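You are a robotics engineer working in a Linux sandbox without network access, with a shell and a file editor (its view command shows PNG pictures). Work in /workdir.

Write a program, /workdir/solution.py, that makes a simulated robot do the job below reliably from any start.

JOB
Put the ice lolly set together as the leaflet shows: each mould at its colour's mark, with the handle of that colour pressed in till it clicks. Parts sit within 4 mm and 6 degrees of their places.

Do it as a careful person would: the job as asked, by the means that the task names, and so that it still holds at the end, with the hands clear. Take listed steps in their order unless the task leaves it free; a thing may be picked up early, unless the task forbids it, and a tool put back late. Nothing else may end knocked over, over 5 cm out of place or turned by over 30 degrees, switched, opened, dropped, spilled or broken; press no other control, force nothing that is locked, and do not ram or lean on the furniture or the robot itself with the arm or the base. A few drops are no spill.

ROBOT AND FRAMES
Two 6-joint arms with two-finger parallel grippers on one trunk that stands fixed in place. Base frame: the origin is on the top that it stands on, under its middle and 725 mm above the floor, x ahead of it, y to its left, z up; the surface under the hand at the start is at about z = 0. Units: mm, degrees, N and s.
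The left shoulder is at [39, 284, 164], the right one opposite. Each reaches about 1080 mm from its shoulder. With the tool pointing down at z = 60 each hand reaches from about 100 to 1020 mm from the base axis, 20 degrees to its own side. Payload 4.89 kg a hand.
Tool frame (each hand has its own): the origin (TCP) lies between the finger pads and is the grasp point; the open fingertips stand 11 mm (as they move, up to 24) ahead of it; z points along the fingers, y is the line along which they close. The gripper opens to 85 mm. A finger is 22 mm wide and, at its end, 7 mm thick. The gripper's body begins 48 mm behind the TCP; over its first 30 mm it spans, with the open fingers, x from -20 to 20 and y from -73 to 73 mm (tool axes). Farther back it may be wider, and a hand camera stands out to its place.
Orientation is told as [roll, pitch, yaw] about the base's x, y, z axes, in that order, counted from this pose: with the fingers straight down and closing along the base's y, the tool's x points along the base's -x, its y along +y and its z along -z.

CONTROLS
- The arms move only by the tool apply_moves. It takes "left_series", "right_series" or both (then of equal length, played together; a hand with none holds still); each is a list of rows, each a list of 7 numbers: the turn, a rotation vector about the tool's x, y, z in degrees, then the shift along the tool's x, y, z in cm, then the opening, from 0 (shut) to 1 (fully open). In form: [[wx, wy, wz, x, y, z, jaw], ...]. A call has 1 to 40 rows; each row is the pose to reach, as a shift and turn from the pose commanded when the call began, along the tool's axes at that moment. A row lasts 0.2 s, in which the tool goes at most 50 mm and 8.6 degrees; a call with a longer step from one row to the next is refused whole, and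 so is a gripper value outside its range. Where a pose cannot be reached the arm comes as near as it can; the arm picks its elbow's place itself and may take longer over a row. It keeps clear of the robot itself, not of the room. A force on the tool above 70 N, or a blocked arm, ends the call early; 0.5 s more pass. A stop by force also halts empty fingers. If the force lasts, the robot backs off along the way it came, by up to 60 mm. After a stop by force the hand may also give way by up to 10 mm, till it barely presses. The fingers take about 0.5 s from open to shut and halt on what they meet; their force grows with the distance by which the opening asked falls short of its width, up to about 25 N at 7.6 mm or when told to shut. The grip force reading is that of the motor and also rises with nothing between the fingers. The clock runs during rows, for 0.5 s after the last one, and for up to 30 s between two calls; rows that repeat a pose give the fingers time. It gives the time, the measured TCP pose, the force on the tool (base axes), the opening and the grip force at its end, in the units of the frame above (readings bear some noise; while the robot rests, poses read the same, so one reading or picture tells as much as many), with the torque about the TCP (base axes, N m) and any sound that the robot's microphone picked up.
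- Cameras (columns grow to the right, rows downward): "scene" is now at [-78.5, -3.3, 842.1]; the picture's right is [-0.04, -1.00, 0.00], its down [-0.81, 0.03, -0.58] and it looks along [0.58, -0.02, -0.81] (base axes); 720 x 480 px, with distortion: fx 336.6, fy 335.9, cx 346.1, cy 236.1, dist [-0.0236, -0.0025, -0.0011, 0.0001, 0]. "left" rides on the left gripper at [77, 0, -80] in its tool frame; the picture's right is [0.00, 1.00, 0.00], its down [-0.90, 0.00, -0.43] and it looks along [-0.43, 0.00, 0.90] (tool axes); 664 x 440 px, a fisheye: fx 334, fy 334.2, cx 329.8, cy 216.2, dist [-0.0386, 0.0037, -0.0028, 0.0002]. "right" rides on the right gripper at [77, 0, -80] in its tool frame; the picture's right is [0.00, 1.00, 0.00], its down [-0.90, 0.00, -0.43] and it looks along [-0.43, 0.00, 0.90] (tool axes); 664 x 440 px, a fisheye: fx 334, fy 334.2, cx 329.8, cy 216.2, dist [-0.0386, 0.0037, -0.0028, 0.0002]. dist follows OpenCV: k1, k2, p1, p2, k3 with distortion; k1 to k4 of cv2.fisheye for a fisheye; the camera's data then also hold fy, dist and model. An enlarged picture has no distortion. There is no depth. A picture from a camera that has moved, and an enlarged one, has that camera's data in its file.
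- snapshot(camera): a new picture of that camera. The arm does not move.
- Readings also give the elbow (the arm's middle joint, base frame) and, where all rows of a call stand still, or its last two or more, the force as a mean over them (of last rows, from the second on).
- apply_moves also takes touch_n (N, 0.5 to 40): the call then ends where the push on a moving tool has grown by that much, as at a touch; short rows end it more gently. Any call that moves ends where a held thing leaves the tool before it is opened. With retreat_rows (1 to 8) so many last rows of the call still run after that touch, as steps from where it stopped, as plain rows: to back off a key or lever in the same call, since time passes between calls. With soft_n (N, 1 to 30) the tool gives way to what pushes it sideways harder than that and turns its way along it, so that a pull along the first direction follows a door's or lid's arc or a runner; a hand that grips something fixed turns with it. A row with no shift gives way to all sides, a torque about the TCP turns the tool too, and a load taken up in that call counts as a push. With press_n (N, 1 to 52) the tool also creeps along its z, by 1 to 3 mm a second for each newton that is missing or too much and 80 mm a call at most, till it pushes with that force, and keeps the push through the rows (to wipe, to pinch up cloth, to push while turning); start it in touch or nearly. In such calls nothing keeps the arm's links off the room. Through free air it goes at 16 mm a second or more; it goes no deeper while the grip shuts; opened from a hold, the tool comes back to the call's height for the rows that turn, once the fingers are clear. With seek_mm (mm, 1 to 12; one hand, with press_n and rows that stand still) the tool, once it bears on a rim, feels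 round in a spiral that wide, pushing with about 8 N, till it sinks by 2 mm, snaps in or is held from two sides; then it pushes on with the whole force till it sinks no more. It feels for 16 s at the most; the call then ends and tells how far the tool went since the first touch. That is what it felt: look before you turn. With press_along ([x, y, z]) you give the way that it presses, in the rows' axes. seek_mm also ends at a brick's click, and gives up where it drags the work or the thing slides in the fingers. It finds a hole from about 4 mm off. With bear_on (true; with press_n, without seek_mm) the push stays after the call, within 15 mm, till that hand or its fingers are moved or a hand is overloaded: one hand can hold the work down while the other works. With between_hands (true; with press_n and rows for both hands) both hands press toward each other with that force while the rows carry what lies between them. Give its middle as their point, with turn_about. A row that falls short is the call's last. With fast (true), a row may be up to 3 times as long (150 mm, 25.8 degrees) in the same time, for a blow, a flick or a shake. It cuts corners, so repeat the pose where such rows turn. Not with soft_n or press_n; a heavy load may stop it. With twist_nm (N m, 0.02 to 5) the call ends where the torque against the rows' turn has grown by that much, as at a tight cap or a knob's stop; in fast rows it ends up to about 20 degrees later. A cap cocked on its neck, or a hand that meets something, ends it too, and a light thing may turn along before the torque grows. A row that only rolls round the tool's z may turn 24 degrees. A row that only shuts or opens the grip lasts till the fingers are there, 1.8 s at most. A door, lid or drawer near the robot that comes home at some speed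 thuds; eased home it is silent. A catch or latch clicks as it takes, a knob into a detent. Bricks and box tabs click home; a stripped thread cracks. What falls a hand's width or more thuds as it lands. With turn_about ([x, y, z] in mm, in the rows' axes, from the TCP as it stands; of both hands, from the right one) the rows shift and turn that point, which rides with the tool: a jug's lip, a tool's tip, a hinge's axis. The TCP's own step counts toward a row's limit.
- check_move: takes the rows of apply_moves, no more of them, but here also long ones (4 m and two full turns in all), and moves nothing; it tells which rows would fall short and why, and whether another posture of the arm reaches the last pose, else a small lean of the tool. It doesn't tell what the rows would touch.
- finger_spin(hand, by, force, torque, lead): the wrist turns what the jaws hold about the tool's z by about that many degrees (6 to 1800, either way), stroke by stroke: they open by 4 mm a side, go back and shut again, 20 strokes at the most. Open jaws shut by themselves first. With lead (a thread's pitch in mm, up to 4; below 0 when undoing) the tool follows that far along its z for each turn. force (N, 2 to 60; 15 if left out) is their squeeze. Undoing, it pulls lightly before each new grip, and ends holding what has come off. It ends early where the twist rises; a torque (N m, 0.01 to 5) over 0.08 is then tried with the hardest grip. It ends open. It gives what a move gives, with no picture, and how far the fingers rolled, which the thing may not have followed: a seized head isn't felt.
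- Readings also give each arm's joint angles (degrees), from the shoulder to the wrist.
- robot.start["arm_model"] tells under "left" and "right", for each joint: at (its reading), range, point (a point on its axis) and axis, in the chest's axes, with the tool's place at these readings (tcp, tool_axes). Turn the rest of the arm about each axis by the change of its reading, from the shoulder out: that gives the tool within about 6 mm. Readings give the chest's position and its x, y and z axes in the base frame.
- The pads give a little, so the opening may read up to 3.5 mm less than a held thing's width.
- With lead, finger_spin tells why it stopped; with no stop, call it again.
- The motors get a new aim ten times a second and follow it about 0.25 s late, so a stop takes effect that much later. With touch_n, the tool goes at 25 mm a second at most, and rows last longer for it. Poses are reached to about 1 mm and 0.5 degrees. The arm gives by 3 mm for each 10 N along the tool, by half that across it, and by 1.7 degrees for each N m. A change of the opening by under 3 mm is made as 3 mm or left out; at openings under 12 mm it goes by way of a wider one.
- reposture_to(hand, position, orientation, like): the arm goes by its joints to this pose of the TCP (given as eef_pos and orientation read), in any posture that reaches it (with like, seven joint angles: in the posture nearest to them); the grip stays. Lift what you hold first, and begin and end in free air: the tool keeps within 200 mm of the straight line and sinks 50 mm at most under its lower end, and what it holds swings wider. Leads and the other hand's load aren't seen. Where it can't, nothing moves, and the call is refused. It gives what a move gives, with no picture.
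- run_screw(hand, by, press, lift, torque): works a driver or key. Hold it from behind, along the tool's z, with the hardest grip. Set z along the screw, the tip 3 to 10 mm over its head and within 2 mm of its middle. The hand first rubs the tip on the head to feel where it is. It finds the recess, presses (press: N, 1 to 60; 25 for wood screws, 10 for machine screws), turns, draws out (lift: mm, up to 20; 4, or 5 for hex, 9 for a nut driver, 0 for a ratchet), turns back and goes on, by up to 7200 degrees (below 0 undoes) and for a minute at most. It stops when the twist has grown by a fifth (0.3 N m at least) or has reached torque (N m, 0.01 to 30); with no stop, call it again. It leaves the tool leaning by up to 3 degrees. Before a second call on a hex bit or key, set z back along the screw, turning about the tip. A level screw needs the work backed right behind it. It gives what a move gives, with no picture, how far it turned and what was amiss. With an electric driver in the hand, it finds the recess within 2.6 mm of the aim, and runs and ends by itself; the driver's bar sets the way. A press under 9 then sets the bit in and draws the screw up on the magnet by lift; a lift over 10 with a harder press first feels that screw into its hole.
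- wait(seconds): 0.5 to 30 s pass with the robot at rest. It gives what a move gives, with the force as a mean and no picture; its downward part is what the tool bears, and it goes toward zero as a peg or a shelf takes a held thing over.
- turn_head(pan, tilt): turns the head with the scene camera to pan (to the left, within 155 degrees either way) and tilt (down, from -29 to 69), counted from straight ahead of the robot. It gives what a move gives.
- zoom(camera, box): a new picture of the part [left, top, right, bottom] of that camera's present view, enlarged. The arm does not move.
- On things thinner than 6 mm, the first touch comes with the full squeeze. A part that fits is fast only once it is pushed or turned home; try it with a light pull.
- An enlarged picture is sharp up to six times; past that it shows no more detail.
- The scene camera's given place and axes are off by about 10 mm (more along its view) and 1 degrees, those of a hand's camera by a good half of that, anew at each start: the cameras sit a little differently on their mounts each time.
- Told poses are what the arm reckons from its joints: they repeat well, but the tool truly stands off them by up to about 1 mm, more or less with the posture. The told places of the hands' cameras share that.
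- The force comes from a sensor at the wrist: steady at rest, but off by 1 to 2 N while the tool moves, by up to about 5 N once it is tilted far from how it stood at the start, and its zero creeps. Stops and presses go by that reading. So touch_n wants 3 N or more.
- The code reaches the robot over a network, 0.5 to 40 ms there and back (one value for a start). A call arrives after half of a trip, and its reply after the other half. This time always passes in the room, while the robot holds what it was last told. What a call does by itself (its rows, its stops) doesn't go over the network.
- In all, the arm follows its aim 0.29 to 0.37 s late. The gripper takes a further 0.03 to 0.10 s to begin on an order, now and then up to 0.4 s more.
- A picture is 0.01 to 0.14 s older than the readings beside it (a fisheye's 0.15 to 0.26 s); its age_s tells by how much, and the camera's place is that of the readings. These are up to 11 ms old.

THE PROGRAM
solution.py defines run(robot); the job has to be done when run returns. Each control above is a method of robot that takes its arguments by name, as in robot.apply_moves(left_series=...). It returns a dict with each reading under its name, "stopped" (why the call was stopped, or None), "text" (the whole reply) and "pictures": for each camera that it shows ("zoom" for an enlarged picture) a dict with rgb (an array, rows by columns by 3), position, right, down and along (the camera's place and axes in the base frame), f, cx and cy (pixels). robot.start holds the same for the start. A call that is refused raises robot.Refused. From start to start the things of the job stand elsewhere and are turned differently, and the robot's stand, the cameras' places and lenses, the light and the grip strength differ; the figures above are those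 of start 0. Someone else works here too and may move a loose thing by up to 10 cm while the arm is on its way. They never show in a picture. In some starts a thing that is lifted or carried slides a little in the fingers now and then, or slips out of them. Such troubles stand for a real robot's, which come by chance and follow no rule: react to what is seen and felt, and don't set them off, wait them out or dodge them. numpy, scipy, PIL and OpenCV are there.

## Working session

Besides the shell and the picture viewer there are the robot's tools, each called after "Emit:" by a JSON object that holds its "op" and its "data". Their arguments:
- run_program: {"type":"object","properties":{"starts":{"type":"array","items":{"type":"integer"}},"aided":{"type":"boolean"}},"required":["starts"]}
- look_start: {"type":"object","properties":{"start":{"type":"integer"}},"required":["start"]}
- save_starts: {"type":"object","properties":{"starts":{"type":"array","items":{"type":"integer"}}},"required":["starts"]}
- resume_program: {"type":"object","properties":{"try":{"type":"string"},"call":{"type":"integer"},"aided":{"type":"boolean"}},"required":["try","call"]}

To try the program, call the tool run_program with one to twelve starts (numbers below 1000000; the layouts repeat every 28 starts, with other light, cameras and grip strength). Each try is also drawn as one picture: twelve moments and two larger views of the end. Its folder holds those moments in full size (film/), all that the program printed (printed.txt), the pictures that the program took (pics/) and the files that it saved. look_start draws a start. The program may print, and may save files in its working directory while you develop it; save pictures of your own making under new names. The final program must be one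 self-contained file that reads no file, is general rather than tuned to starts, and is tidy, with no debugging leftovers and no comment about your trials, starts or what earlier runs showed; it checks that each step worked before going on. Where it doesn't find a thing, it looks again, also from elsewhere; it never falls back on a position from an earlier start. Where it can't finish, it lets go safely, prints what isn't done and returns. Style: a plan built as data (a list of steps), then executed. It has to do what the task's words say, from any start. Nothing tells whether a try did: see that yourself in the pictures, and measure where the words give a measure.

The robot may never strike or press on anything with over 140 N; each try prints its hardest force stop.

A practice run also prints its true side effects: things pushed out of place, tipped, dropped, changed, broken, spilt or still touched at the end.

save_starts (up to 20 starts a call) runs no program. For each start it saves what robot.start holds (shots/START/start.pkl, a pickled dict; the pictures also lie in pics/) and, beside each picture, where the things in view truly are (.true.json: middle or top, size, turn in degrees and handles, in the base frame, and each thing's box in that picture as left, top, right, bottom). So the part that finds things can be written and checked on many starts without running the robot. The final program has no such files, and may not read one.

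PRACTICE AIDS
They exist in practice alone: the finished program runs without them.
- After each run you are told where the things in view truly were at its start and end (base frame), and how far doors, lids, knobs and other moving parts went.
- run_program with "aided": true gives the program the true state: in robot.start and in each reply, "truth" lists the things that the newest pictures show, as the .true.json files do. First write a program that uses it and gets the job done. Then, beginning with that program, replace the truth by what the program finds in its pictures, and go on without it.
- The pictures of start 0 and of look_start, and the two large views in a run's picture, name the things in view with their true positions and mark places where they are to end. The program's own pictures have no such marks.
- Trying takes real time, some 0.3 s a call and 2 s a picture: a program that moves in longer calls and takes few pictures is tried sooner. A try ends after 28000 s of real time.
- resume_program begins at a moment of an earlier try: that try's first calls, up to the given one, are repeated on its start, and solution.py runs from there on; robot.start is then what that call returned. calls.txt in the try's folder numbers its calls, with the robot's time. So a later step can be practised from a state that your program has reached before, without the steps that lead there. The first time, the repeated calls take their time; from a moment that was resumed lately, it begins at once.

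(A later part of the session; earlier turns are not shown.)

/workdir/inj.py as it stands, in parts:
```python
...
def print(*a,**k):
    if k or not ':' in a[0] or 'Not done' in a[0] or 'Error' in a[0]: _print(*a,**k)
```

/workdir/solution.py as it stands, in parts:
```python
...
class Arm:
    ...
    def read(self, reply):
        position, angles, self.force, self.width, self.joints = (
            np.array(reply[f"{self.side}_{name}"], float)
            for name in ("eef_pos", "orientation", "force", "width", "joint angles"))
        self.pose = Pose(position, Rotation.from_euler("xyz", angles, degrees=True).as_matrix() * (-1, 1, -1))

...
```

Emit:
{"op": "run_program", "data": {"starts": [812008,840015,868017,896023,924005,952006,980010,560011,588012,616013,644002,672003]}}

```text
start 812008: the program ran to its end; ended at 659 s after 337 calls; force stops 0; side effects: none; picture: runs/035_start812008/film.png
truly, at the start (base frame, mm): lolly frame middle [390.0, 10.0, 30.0], turned 90.0 degrees; red lolly mould middle [472.0, -458.0, 18.0], turned -5.0 degrees; orange lolly mould middle [415.0, -381.0, 48.0], turned -92.0 degrees; yellow lolly mould middle [465.0, -210.0, 48.0], turned 90.0 degrees; green lolly mould middle [390.0, -210.0, 48.0], turned 90.0 degrees; blue lolly mould middle [390.0, -280.0, 48.0], turned 90.0 degrees; purple lolly mould middle [465.0, -280.0, 48.0], turned 90.0 degrees; red lolly handle middle [450.0, 185.0, 64.0], turned 90.0 degrees; orange lolly handle middle [610.0, 250.0, 64.0], turned 90.0 degrees; yellow lolly handle middle [530.0, 250.0, 64.0], turned 90.0 degrees; green lolly handle middle [610.0, 185.0, 64.0], turned 90.0 degrees; blue lolly handle middle [450.0, 250.0, 64.0], turned 90.0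 degrees; purple lolly handle middle [530.0, 185.0, 64.0], turned 90.0 degrees; lolly stand middle [550.0, -35.0, 39.0], turned 90.0 degrees; lolly board middle [500.0, -50.0, 33.0], turned 90.0 degrees; lolly leaflet middle [210.0, -109.0, 133.0], turned 92.0 degrees
truly, at the end (base frame, mm): lolly frame middle [551.0, -34.0, 56.0], turned 90.0 degrees; red lolly mould middle [550.0, -165.0, 58.0], turned 63.0 degrees; orange lolly mould middle [549.0, -113.0, 58.0], turned -46.0 degrees; yellow lolly mould middle [550.0, -59.0, 58.0], turned 105.0 degrees; green lolly mould middle [550.0, -8.0, 58.0], turned 105.0 degrees; blue lolly mould middle [551.0, 44.0, 58.0], turned 119.0 degrees; purple lolly mould middle [549.0, 96.0, 58.0], turned 127.0 degrees; red lolly handle middle [550.0, -165.0, 86.0], turned 60.0 degrees; orange lolly handle middle [549.0, -113.0, 86.0], turned 60.0 degrees; yellow lolly handle middle [550.0, -59.0, 86.0], turned 60.0 degrees; green lolly handle middle [550.0, -8.0, 86.0], turned 75.0 degrees; blue lolly handle middle [551.0, 44.0, 86.0], turned 75.0 degrees; purple lolly handle middle [549.0, 96.0, 86.0], turned 75.0 degrees
The lolly set is put together.

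start 840015: the program ran to its end; ended at 740 s after 340 calls; force stops 0; side effects: none; picture: runs/035_start840015/film.png
truly, at the start (base frame, mm): lolly frame middle [390.0, 10.0, 30.0], turned 90.0 degrees; red lolly mould middle [508.0, -462.0, 18.0], turned -175.0 degrees; orange lolly mould middle [390.0, -350.0, 48.0], turned 90.0 degrees; yellow lolly mould middle [465.0, -210.0, 48.0], turned 90.0 degrees; green lolly mould middle [390.0, -210.0, 48.0], turned 90.0 degrees; blue lolly mould middle [390.0, -280.0, 48.0], turned 90.0 degrees; purple lolly mould middle [465.0, -280.0, 48.0], turned 90.0 degrees; red lolly handle middle [450.0, 185.0, 64.0], turned 90.0 degrees; orange lolly handle middle [610.0, 250.0, 64.0], turned 90.0 degrees; yellow lolly handle middle [530.0, 250.0, 64.0], turned 90.0 degrees; green lolly handle middle [610.0, 185.0, 64.0], turned 90.0 degrees; blue lolly handle middle [450.0, 250.0, 64.0], turned 90.0 degrees; purple lolly handle middle [530.0, 185.0, 64.0], turned 90.0 degrees; lolly leaflet middle [182.0, -128.0, 133.0], turned 91.0 degrees; lolly board middle [500.0, -50.0, 33.0], turned 90.0 degrees; lolly stand middle [550.0, -35.0, 39.0], turned 90.0 degrees
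truly, at the end (base frame, mm): lolly frame middle [551.0, -37.0, 56.0], turned 90.0 degrees; red lolly mould middle [551.0, -166.0, 58.0], turned -134.0 degrees; orange lolly mould middle [551.0, -114.0, 58.0], turned 105.0 degrees; yellow lolly mould middle [551.0, -63.0, 58.0], turned 92.0 degrees; green lolly mould middle [550.0, -10.0, 58.0], turned 105.0 degrees; blue lolly mould middle [550.0, 42.0, 58.0], turned 83.0 degrees; purple lolly mould middle [550.0, 93.0, 58.0], turned 120.0 degrees; red lolly handle middle [551.0, -166.0, 86.0], turned 60.0 degrees; orange lolly handle middle [551.0, -114.0, 86.0], turned 60.0 degrees; yellow lolly handle middle [551.0, -63.0, 86.0], turned 60.0 degrees; green lolly handle middle [550.0, -10.0, 86.0], turned 75.0 degrees; blue lolly handle middle [550.0, 42.0, 86.0], turned 75.0 degrees; purple lolly handle middle [550.0, 93.0, 86.0], turned 74.0 degrees
The lolly set is put together.

start 868017: the program ran to its end; ended at 730 s after 354 calls; force stops 0; side effects: none; picture: runs/035_start868017/film.png
truly, at the start (base frame, mm): lolly frame middle [269.0, -71.0, 30.0], turned 135.0 degrees; red lolly mould middle [655.0, -301.0, 36.0], turned 98.0 degrees; orange lolly mould middle [597.0, -410.0, 18.0], turned 48.0 degrees; yellow lolly mould middle [477.0, -173.0, 48.0], turned 135.0 degrees; green lolly mould middle [424.0, -226.0, 48.0], turned 135.0 degrees; blue lolly mould middle [474.0, -276.0, 48.0], turned 135.0 degrees; purple lolly mould middle [527.0, -223.0, 48.0], turned 135.0 degrees; red lolly handle middle [187.0, 95.0, 64.0], turned 135.0 degrees; orange lolly handle middle [255.0, 255.0, 64.0], turned 135.0 degrees; yellow lolly handle middle [198.0, 198.0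, 64.0], turned 135.0 degrees; green lolly handle middle [301.0, 209.0, 64.0], turned 135.0 degrees; blue lolly handle middle [141.0, 141.0, 64.0], turned 135.0 degrees; purple lolly handle middle [244.0, 152.0, 64.0], turned 135.0 degrees; lolly leaflet middle [218.0, -268.0, 133.0], turned 133.0 degrees; lolly stand middle [414.0, 11.0, 39.0], turned 135.0 degrees; lolly board middle [389.0, -35.0, 33.0], turned 135.0 degrees
truly, at the end (base frame, mm): lolly frame middle [413.0, 11.0, 56.0], turned 135.0 degrees; red lolly mould middle [505.0, -80.0, 58.0], turned 98.0 degrees; orange lolly mould middle [468.0, -44.0, 58.0], turned 165.0 degrees; yellow lolly mould middle [432.0, -8.0, 58.0], turned 120.0 degrees; green lolly mould middle [395.0, 32.0, 58.0], turned 150.0 degrees; blue lolly mould middle [358.0, 66.0, 58.0], turned 135.0 degrees; purple lolly mould middle [320.0, 103.0, 58.0], turned 149.0 degrees; red lolly handle middle [505.0, -80.0, 86.0], turned 150.0 degrees; orange lolly handle middle [468.0, -44.0, 86.0], turned 105.0 degrees; yellow lolly handle middle [432.0, -8.0, 86.0], turned 120.0 degrees; green lolly handle middle [395.0, 32.0, 86.0], turned 120.0 degrees; blue lolly handle middle [358.0, 66.0, 86.0], turned 150.0 degrees; purple lolly handle middle [320.0, 103.0, 86.0], turned 135.0 degrees
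orange mould to its mark: the orange mould slipped out of the fingers
The lolly set is put together.

start 896023: the program ran to its end; ended at 674 s after 335 calls; force stops 0; side effects: none; picture: runs/035_start896023/film.png
truly, at the start (base frame, mm): lolly frame middle [390.0, -90.0, 30.0], turned 90.0 degrees; red lolly mould middle [446.0, -532.0, 17.0], turned 2.0 degrees; orange lolly mould middle [373.0, -548.0, 36.0], turned -42.0 degrees; yellow lolly mould middle [465.0, -310.0, 48.0], turned 90.0 degrees; green lolly mould middle [390.0, -310.0, 48.0], turned 90.0 degrees; blue lolly mould middle [390.0, -380.0, 48.0], turned 90.0 degrees; purple lolly mould middle [465.0, -380.0, 48.0], turned 90.0 degrees; red lolly handle middle [450.0, 85.0, 64.0], turned 90.0 degrees; orange lolly handle middle [610.0, 150.0, 64.0], turned 90.0 degrees; yellow lolly handle middle [530.0, 150.0, 64.0], turned 90.0 degrees; green lolly handle middle [610.0, 85.0, 64.0], turned 90.0 degrees; blue lolly handle middle [450.0, 150.0, 64.0], turned 90.0 degrees; purple lolly handle middle [530.0, 85.0, 64.0], turned 90.0 degrees; lolly board middle [500.0, -150.0, 33.0], turned 90.0 degrees; lolly stand middle [550.0, -135.0, 39.0], turned 90.0 degrees; lolly leaflet middle [188.0, -50.0, 133.0], turned 94.0 degrees
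truly, at the end (base frame, mm): lolly frame middle [551.0, -135.0, 56.0], turned 90.0 degrees; red lolly mould middle [550.0, -264.0, 58.0], turned 15.0 degrees; orange lolly mould middle [552.0, -213.0, 58.0], turned 16.0 degrees; yellow lolly mould middle [552.0, -161.0, 58.0], turned 105.0 degrees; green lolly mould middle [551.0, -110.0, 58.0], turned 123.0 degrees; blue lolly mould middle [553.0, -57.0, 58.0], turned 123.0 degrees; purple lolly mould middle [551.0, -5.0, 58.0], turned 135.0 degrees; red lolly handle middle [550.0, -264.0, 86.0], turned 75.0 degrees; orange lolly handle middle [552.0, -213.0, 86.0], turned 60.0 degrees; yellow lolly handle middle [552.0, -161.0, 86.0], turned 60.0 degrees; green lolly handle middle [551.0, -110.0, 86.0], turned 75.0 degrees; blue lolly handle middle [553.0, -57.0, 86.0], turned 75.0 degrees; purple lolly handle middle [551.0, -5.0, 86.0], turned 90.0 degrees
The lolly set is put together.

start 924005: the program ran to its end; ended at 525 s after 279 calls; force stops 0; side effects: none; picture: runs/035_start924005/film.png
truly, at the start (base frame, mm): lolly frame middle [269.0, -71.0, 30.0], turned 135.0 degrees; red lolly mould middle [651.0, -286.0, 36.0], turned 85.0 degrees; orange lolly mould middle [575.0, -401.0, 36.0], turned -85.0 degrees; yellow lolly mould middle [477.0, -173.0, 48.0], turned 135.0 degrees; green lolly mould middle [424.0, -226.0, 48.0], turned 135.0 degrees; blue lolly mould middle [474.0, -276.0, 48.0], turned 135.0 degrees; purple lolly mould middle [569.0, -206.0, 48.0], turned 178.0 degrees; red lolly handle middle [187.0, 95.0, 64.0], turned 135.0 degrees; orange lolly handle middle [255.0, 255.0, 64.0], turned 135.0 degrees; yellow lolly handle middle [198.0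, 198.0, 64.0], turned 135.0 degrees; green lolly handle middle [301.0, 209.0, 64.0], turned 135.0 degrees; blue lolly handle middle [141.0, 141.0, 64.0], turned 135.0 degrees; purple lolly handle middle [244.0, 152.0, 64.0], turned 135.0 degrees; lolly leaflet middle [230.0, -296.0, 133.0], turned 128.0 degrees; lolly stand middle [414.0, 11.0, 39.0], turned 135.0 degrees; lolly board middle [389.0, -35.0, 33.0], turned 135.0 degrees
truly, at the end (base frame, mm): lolly frame middle [414.0, 10.0, 56.0], turned 135.0 degrees; red lolly mould middle [507.0, -82.0, 58.0], turned 85.0 degrees; orange lolly mould middle [470.0, -45.0, 58.0], turned -71.0 degrees; yellow lolly mould middle [431.0, -9.0, 58.0], turned 150.0 degrees; green lolly mould middle [397.0, 29.0, 58.0], turned 149.0 degrees; blue lolly mould middle [360.0, 65.0, 58.0], turned 150.0 degrees; purple lolly mould middle [323.0, 102.0, 58.0], turned -167.0 degrees; red lolly handle middle [506.0, -82.0, 86.0], turned 150.0 degrees; orange lolly handle middle [470.0, -45.0, 86.0], turned 105.0 degrees; yellow lolly handle middle [431.0, -9.0, 86.0], turned 120.0 degrees; green lolly handle middle [397.0, 29.0, 86.0], turned 120.0 degrees; blue lolly handle middle [360.0, 65.0, 86.0], turned 150.0 degrees; purple lolly handle middle [323.0, 102.0, 86.0], turned 135.0 degrees
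The lolly set is put together.

start 952006: the program ran to its end; ended at 610 s after 317 calls; force stops 0; side effects: none; picture: runs/035_start952006/film.png
truly, at the start (base frame, mm): lolly frame middle [390.0, -140.0, 30.0], turned 90.0 degrees; red lolly mould middle [504.0, -495.0, 48.0], turned -46.0 degrees; orange lolly mould middle [372.0, -536.0, 48.0], turned 10.0 degrees; yellow lolly mould middle [465.0, -360.0, 48.0], turned 90.0 degrees; green lolly mould middle [390.0, -360.0, 48.0], turned 90.0 degrees; blue lolly mould middle [390.0, -430.0, 48.0], turned 90.0 degrees; purple lolly mould middle [465.0, -430.0, 48.0], turned 90.0 degrees; red lolly handle middle [450.0, 35.0, 64.0], turned 90.0 degrees; orange lolly handle middle [610.0, 100.0, 64.0], turned 90.0 degrees; yellow lolly handle middle [530.0, 100.0, 64.0], turned 90.0 degrees; green lolly handle middle [610.0, 35.0, 64.0], turned 90.0 degrees; blue lolly handle middle [450.0, 100.0, 64.0], turned 90.0 degrees; purple lolly handle middle [530.0, 35.0, 64.0], turned 90.0 degrees; lolly leaflet middle [197.0, -115.0, 133.0], turned 88.0 degrees; lolly board middle [500.0, -200.0, 33.0], turned 90.0 degrees; lolly stand middle [550.0, -185.0, 39.0], turned 90.0 degrees
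truly, at the end (base frame, mm): lolly frame middle [551.0, -184.0, 56.0], turned 90.0 degrees; red lolly mould middle [550.0, -314.0, 58.0], turned -16.0 degrees; orange lolly mould middle [551.0, -261.0, 58.0], turned 102.0 degrees; yellow lolly mould middle [551.0, -210.0, 58.0], turned 105.0 degrees; green lolly mould middle [551.0, -158.0, 58.0], turned 120.0 degrees; blue lolly mould middle [549.0, -107.0, 58.0], turned 135.0 degrees; purple lolly mould middle [550.0, -56.0, 58.0], turned 135.0 degrees; red lolly handle middle [550.0, -314.0, 86.0], turned 75.0 degrees; orange lolly handle middle [551.0, -261.0, 86.0], turned 60.0 degrees; yellow lolly handle middle [551.0, -210.0, 86.0], turned 75.0 degrees; green lolly handle middle [551.0, -158.0, 86.0], turned 75.0 degrees; blue lolly handle middle [549.0, -107.0, 86.0], turned 74.0 degrees; purple lolly handle middle [550.0, -56.0, 86.0], turned 90.0 degrees
The lolly set is put together.

start 980010: the program ran to its end; ended at 632 s after 318 calls; force stops 0; side effects: none; picture: runs/035_start980010/film.png
truly, at the start (base frame, mm): lolly frame middle [390.0, -90.0, 30.0], turned 90.0 degrees; red lolly mould middle [513.0, -485.0, 48.0], turned 142.0 degrees; orange lolly mould middle [430.0, -541.0, 36.0], turned 93.0 degrees; yellow lolly mould middle [465.0, -310.0, 48.0], turned 90.0 degrees; green lolly mould middle [390.0, -310.0, 48.0], turned 90.0 degrees; blue lolly mould middle [390.0, -380.0, 48.0], turned 90.0 degrees; purple lolly mould middle [465.0, -380.0, 48.0], turned 90.0 degrees; red lolly handle middle [450.0, 85.0, 64.0], turned 90.0 degrees; orange lolly handle middle [610.0, 150.0, 64.0], turned 90.0 degrees; yellow lolly handle middle [530.0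, 150.0, 64.0], turned 90.0 degrees; green lolly handle middle [610.0, 85.0, 64.0], turned 90.0 degrees; blue lolly handle middle [450.0, 150.0, 64.0], turned 90.0 degrees; purple lolly handle middle [530.0, 85.0, 64.0], turned 90.0 degrees; lolly leaflet middle [229.0, -141.0, 133.0], turned 89.0 degrees; lolly board middle [500.0, -150.0, 33.0], turned 90.0 degrees; lolly stand middle [550.0, -135.0, 39.0], turned 90.0 degrees
truly, at the end (base frame, mm): lolly frame middle [551.0, -135.0, 56.0], turned 90.0 degrees; red lolly mould middle [551.0, -265.0, 58.0], turned 156.0 degrees; orange lolly mould middle [550.0, -214.0, 58.0], turned 136.0 degrees; yellow lolly mould middle [550.0, -160.0, 58.0], turned 105.0 degrees; green lolly mould middle [550.0, -110.0, 58.0], turned 120.0 degrees; blue lolly mould middle [550.0, -57.0, 58.0], turned 135.0 degrees; purple lolly mould middle [550.0, -6.0, 58.0], turned 120.0 degrees; red lolly handle middle [551.0, -265.0, 86.0], turned 75.0 degrees; orange lolly handle middle [550.0, -214.0, 86.0], turned 60.0 degrees; yellow lolly handle middle [550.0, -160.0, 86.0], turned 60.0 degrees; green lolly handle middle [550.0, -110.0, 86.0], turned 75.0 degrees; blue lolly handle middle [550.0, -57.0, 86.0], turned 75.0 degrees; purple lolly handle middle [550.0, -6.0, 86.0], turned 90.0 degrees
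The lolly set is put together.

start 560011: the program ran to its end; ended at 506 s after 278 calls; force stops 0; side effects: none; picture: runs/035_start560011/film.png
truly, at the start (base frame, mm): lolly frame middle [390.0, 10.0, 30.0], turned 90.0 degrees; red lolly mould middle [511.0, -377.0, 48.0], turned 4.0 degrees; orange lolly mould middle [389.0, -449.0, 36.0], turned 91.0 degrees; yellow lolly mould middle [465.0, -210.0, 48.0], turned 90.0 degrees; green lolly mould middle [390.0, -210.0, 48.0], turned 90.0 degrees; blue lolly mould middle [390.0, -280.0, 48.0], turned 90.0 degrees; purple lolly mould middle [465.0, -280.0, 48.0], turned 90.0 degrees; red lolly handle middle [450.0, 185.0, 64.0], turned 90.0 degrees; orange lolly handle middle [610.0, 250.0, 64.0], turned 90.0 degrees; yellow lolly handle middle [530.0, 250.0, 64.0], turned 90.0 degrees; green lolly handle middle [610.0, 185.0, 64.0], turned 90.0 degrees; blue lolly handle middle [450.0, 250.0, 64.0], turned 90.0 degrees; purple lolly handle middle [530.0, 185.0, 64.0], turned 90.0 degrees; lolly stand middle [550.0, -35.0, 39.0], turned 90.0 degrees; lolly board middle [500.0, -50.0, 33.0], turned 90.0 degrees; lolly leaflet middle [223.0, -108.0, 133.0], turned 86.0 degrees
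truly, at the end (base frame, mm): lolly frame middle [551.0, -35.0, 56.0], turned 90.0 degrees; red lolly mould middle [550.0, -164.0, 58.0], turned -12.0 degrees; orange lolly mould middle [551.0, -112.0, 58.0], turned 90.0 degrees; yellow lolly mould middle [552.0, -62.0, 58.0], turned 104.0 degrees; green lolly mould middle [551.0, -9.0, 58.0], turned 119.0 degrees; blue lolly mould middle [551.0, 43.0, 58.0], turned 120.0 degrees; purple lolly mould middle [551.0, 95.0, 58.0], turned 120.0 degrees; red lolly handle middle [550.0, -164.0, 86.0], turned 60.0 degrees; orange lolly handle middle [551.0, -112.0, 86.0], turned 59.0 degrees; yellow lolly handle middle [552.0, -62.0, 86.0], turned 60.0 degrees; green lolly handle middle [551.0, -9.0, 86.0], turned 75.0 degrees; blue lolly handle middle [551.0, 43.0, 86.0], turned 76.0 degrees; purple lolly handle middle [551.0, 95.0, 86.0], turned 75.0 degrees
The lolly set is put together.

start 588012: the program ran to its end; ended at 552 s after 291 calls; force stops 0; side effects: none; picture: runs/035_start588012/film.png
truly, at the start (base frame, mm): lolly frame middle [390.0, 10.0, 30.0], turned 90.0 degrees; red lolly mould middle [413.0, -428.0, 36.0], turned -119.0 degrees; orange lolly mould middle [390.0, -350.0, 48.0], turned 90.0 degrees; yellow lolly mould middle [465.0, -210.0, 48.0], turned 90.0 degrees; green lolly mould middle [390.0, -210.0, 48.0], turned 90.0 degrees; blue lolly mould middle [390.0, -280.0, 48.0], turned 90.0 degrees; purple lolly mould middle [484.0, -314.0, 48.0], turned -146.0 degrees; red lolly handle middle [450.0, 185.0, 64.0], turned 90.0 degrees; orange lolly handle middle [610.0, 250.0, 64.0], turned 90.0 degrees; yellow lolly handle middle [530.0, 250.0, 64.0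], turned 90.0 degrees; green lolly handle middle [610.0, 185.0, 64.0], turned 90.0 degrees; blue lolly handle middle [450.0, 250.0, 64.0], turned 90.0 degrees; purple lolly handle middle [530.0, 185.0, 64.0], turned 90.0 degrees; lolly stand middle [550.0, -35.0, 39.0], turned 90.0 degrees; lolly board middle [500.0, -50.0, 33.0], turned 90.0 degrees; lolly leaflet middle [194.0, -43.0, 133.0], turned 100.0 degrees
truly, at the end (base frame, mm): lolly frame middle [551.0, -35.0, 56.0], turned 90.0 degrees; red lolly mould middle [550.0, -165.0, 58.0], turned -90.0 degrees; orange lolly mould middle [551.0, -114.0, 58.0], turned 120.0 degrees; yellow lolly mould middle [551.0, -62.0, 58.0], turned 90.0 degrees; green lolly mould middle [551.0, -10.0, 58.0], turned 105.0 degrees; blue lolly mould middle [550.0, 43.0, 58.0], turned 120.0 degrees; purple lolly mould middle [550.0, 94.0, 58.0], turned -115.0 degrees; red lolly handle middle [550.0, -165.0, 86.0], turned 60.0 degrees; orange lolly handle middle [551.0, -114.0, 86.0], turned 60.0 degrees; yellow lolly handle middle [551.0, -62.0, 86.0], turned 61.0 degrees; green lolly handle middle [551.0, -10.0, 86.0], turned 75.0 degrees; blue lolly handle middle [550.0, 43.0, 86.0], turned 75.0 degrees; purple lolly handle middle [550.0, 94.0, 86.0], turned 75.0 degrees
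The lolly set is put together.

start 616013: the program ran to its end; ended at 523 s after 279 calls; force stops 0; side effects: none; picture: runs/035_start616013/film.png
truly, at the start (base frame, mm): lolly frame middle [339.0, -141.0, 30.0], turned 135.0 degrees; red lolly mould middle [709.0, -370.0, 36.0], turned 69.0 degrees; orange lolly mould middle [631.0, -467.0, 36.0], turned -97.0 degrees; yellow lolly mould middle [548.0, -244.0, 48.0], turned 135.0 degrees; green lolly mould middle [495.0, -297.0, 48.0], turned 135.0 degrees; blue lolly mould middle [544.0, -346.0, 48.0], turned 135.0 degrees; purple lolly mould middle [598.0, -293.0, 48.0], turned 135.0 degrees; red lolly handle middle [258.0, 25.0, 64.0], turned 135.0 degrees; orange lolly handle middle [325.0, 184.0, 64.0], turned 135.0 degrees; yellow lolly handle middle [269.0, 127.0, 64.0], turned 135.0 degrees; green lolly handle middle [371.0, 138.0, 64.0], turned 135.0 degrees; blue lolly handle middle [212.0, 71.0, 64.0], turned 135.0 degrees; purple lolly handle middle [315.0, 81.0, 64.0], turned 135.0 degrees; lolly leaflet middle [335.0, -396.0, 133.0], turned 137.0 degrees; lolly stand middle [484.0, -60.0, 39.0], turned 135.0 degrees; lolly board middle [460.0, -106.0, 33.0], turned 135.0 degrees
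truly, at the end (base frame, mm): lolly frame middle [484.0, -60.0, 56.0], turned 135.0 degrees; red lolly mould middle [575.0, -151.0, 58.0], turned 59.0 degrees; orange lolly mould middle [539.0, -115.0, 58.0], turned -94.0 degrees; yellow lolly mould middle [502.0, -77.0, 58.0], turned 150.0 degrees; green lolly mould middle [465.0, -42.0, 58.0], turned 150.0 degrees; blue lolly mould middle [430.0, -5.0, 58.0], turned 151.0 degrees; purple lolly mould middle [392.0, 32.0, 58.0], turned 150.0 degrees; red lolly handle middle [575.0, -151.0, 86.0], turned 150.0 degrees; orange lolly handle middle [539.0, -115.0, 86.0], turned 117.0 degrees; yellow lolly handle middle [502.0, -77.0, 86.0], turned 135.0 degrees; green lolly handle middle [465.0, -42.0, 86.0], turned 120.0 degrees; blue lolly handle middle [430.0, -5.0, 86.0], turned 150.0 degrees; purple lolly handle middle [392.0, 32.0, 86.0], turned 135.0 degrees
The lolly set is put together.

start 644002: the program ran to its end; ended at 524 s after 286 calls; force stops 0; side effects: none; picture: runs/035_start644002/film.png
truly, at the start (base frame, mm): lolly frame middle [390.0, 10.0, 30.0], turned 90.0 degrees; red lolly mould middle [486.0, -440.0, 36.0], turned -80.0 degrees; orange lolly mould middle [399.0, -421.0, 36.0], turned 65.0 degrees; yellow lolly mould middle [465.0, -210.0, 48.0], turned 90.0 degrees; green lolly mould middle [390.0, -210.0, 48.0], turned 90.0 degrees; blue lolly mould middle [390.0, -280.0, 48.0], turned 90.0 degrees; purple lolly mould middle [465.0, -280.0, 48.0], turned 90.0 degrees; red lolly handle middle [450.0, 185.0, 64.0], turned 90.0 degrees; orange lolly handle middle [610.0, 250.0, 64.0], turned 90.0 degrees; yellow lolly handle middle [530.0, 250.0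, 64.0], turned 90.0 degrees; green lolly handle middle [610.0, 185.0, 64.0], turned 90.0 degrees; blue lolly handle middle [450.0, 250.0, 64.0], turned 90.0 degrees; purple lolly handle middle [530.0, 185.0, 64.0], turned 90.0 degrees; lolly stand middle [550.0, -35.0, 39.0], turned 90.0 degrees; lolly board middle [500.0, -50.0, 33.0], turned 90.0 degrees
truly, at the end (base frame, mm): lolly frame middle [550.0, -35.0, 56.0], turned 90.0 degrees; red lolly mould middle [550.0, -165.0, 58.0], turned -65.0 degrees; orange lolly mould middle [548.0, -112.0, 58.0], turned 80.0 degrees; yellow lolly mould middle [550.0, -60.0, 58.0], turned 90.0 degrees; green lolly mould middle [550.0, -9.0, 58.0], turned 105.0 degrees; blue lolly mould middle [550.0, 43.0, 58.0], turned 90.0 degrees; purple lolly mould middle [551.0, 96.0, 58.0], turned 120.0 degrees; red lolly handle middle [550.0, -165.0, 86.0], turned 60.0 degrees; orange lolly handle middle [548.0, -112.0, 86.0], turned 60.0 degrees; yellow lolly handle middle [550.0, -60.0, 86.0], turned 60.0 degrees; green lolly handle middle [550.0, -9.0, 86.0], turned 75.0 degrees; blue lolly handle middle [550.0, 43.0, 86.0], turned 75.0 degrees; purple lolly handle middle [551.0, 96.0, 86.0], turned 74.0 degrees
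The lolly set is put together.

start 672003: the program ran to its end; ended at 542 s after 286 calls; force stops 0; side effects: none; picture: runs/035_start672003/film.png
truly, at the start (base frame, mm): lolly frame middle [390.0, 10.0, 30.0], turned 90.0 degrees; red lolly mould middle [415.0, -416.0, 36.0], turned -42.0 degrees; orange lolly mould middle [390.0, -350.0, 48.0], turned 90.0 degrees; yellow lolly mould middle [481.0, -169.0, 48.0], turned 1.0 degrees; green lolly mould middle [390.0, -210.0, 48.0], turned 90.0 degrees; blue lolly mould middle [390.0, -280.0, 48.0], turned 90.0 degrees; purple lolly mould middle [502.0, -305.0, 48.0], turned 126.0 degrees; red lolly handle middle [450.0, 185.0, 64.0], turned 90.0 degrees; orange lolly handle middle [610.0, 250.0, 64.0], turned 90.0 degrees; yellow lolly handle middle [530.0, 250.0, 64.0], turned 90.0 degrees; green lolly handle middle [610.0, 185.0, 64.0], turned 90.0 degrees; blue lolly handle middle [450.0, 250.0, 64.0], turned 90.0 degrees; purple lolly handle middle [530.0, 185.0, 64.0], turned 90.0 degrees; lolly stand middle [550.0, -35.0, 39.0], turned 90.0 degrees; lolly board middle [500.0, -50.0, 33.0], turned 90.0 degrees; lolly leaflet middle [194.0, -50.0, 133.0], turned 94.0 degrees
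truly, at the end (base frame, mm): lolly frame middle [551.0, -36.0, 56.0], turned 90.0 degrees; red lolly mould middle [551.0, -166.0, 58.0], turned 78.0 degrees; orange lolly mould middle [551.0, -113.0, 58.0], turned 120.0 degrees; yellow lolly mould middle [551.0, -63.0, 58.0], turned 16.0 degrees; green lolly mould middle [551.0, -10.0, 58.0], turned 120.0 degrees; blue lolly mould middle [550.0, 42.0, 58.0], turned 120.0 degrees; purple lolly mould middle [550.0, 94.0, 58.0], turned -173.0 degrees; red lolly handle middle [551.0, -166.0, 86.0], turned 59.0 degrees; orange lolly handle middle [551.0, -113.0, 86.0], turned 60.0 degrees; yellow lolly handle middle [551.0, -63.0, 86.0], turned 60.0 degrees; green lolly handle middle [551.0, -10.0, 86.0], turned 75.0 degrees; blue lolly handle middle [550.0, 42.0, 86.0], turned 75.0 degrees; purple lolly handle middle [550.0, 94.0, 86.0], turned 74.0 degrees
The lolly set is put together.
```

```bash
cd /workdir && cmp solution.py solution_035.py && echo same && python -c "import ast;ast.parse(open('solution.py').read());print('parses')" && grep -n -i -E "open\(|truth|imread|imwrite|pickle|debug|np\.load" solution.py | head; wc -l solution.py; ls runs | tail -15
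```

```text
same
parses
1792 solution.py
034_start3
034_start7
034_start9
035_start560011
035_start588012
035_start616013
035_start644002
035_start672003
035_start812008
035_start840015
035_start868017
035_start896023
035_start924005
035_start952006
035_start980010
```

View /workdir/runs/035_start868017/film.png

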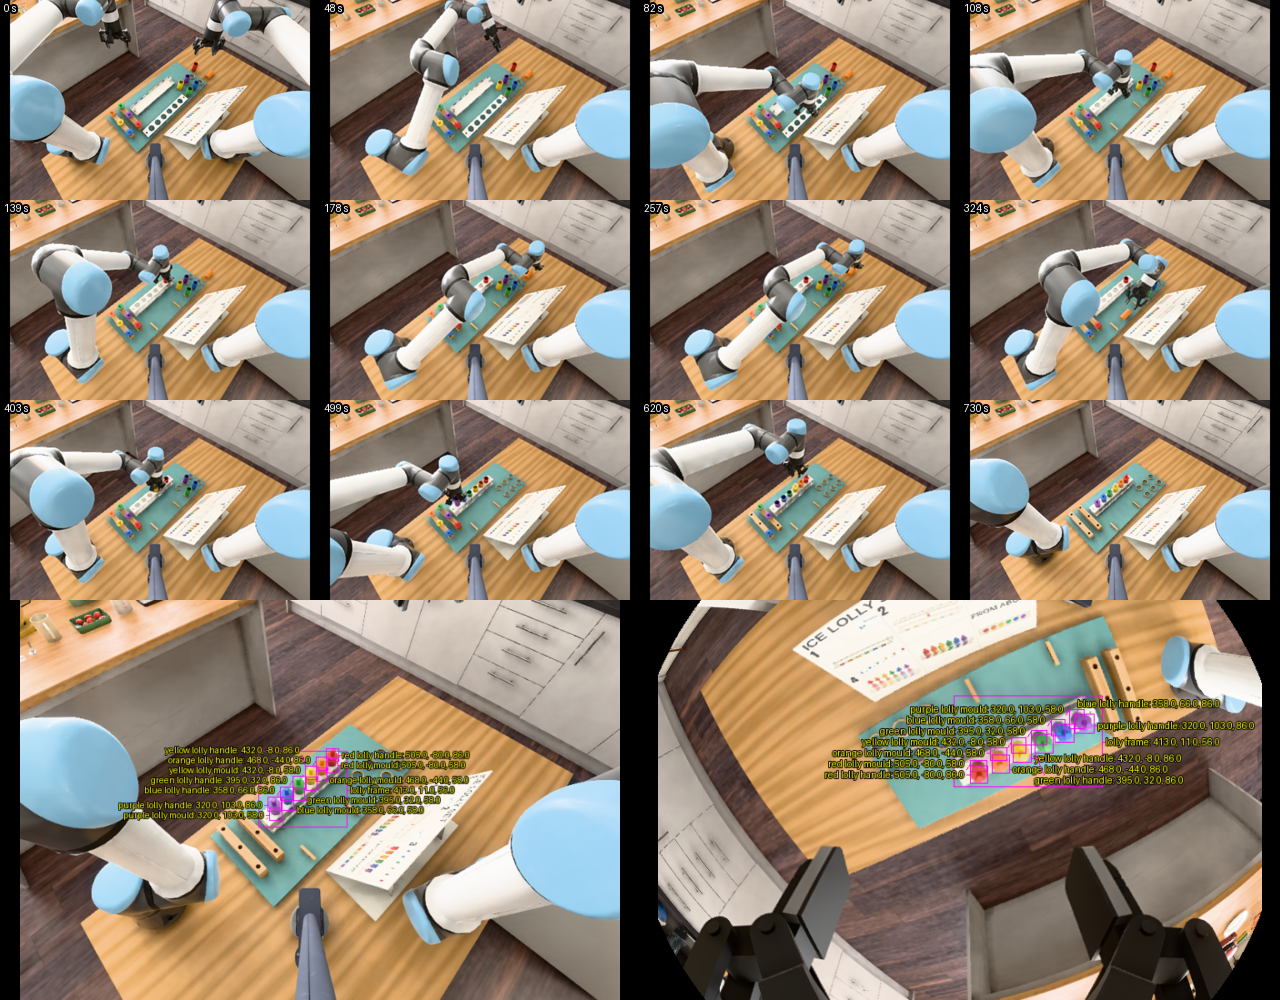

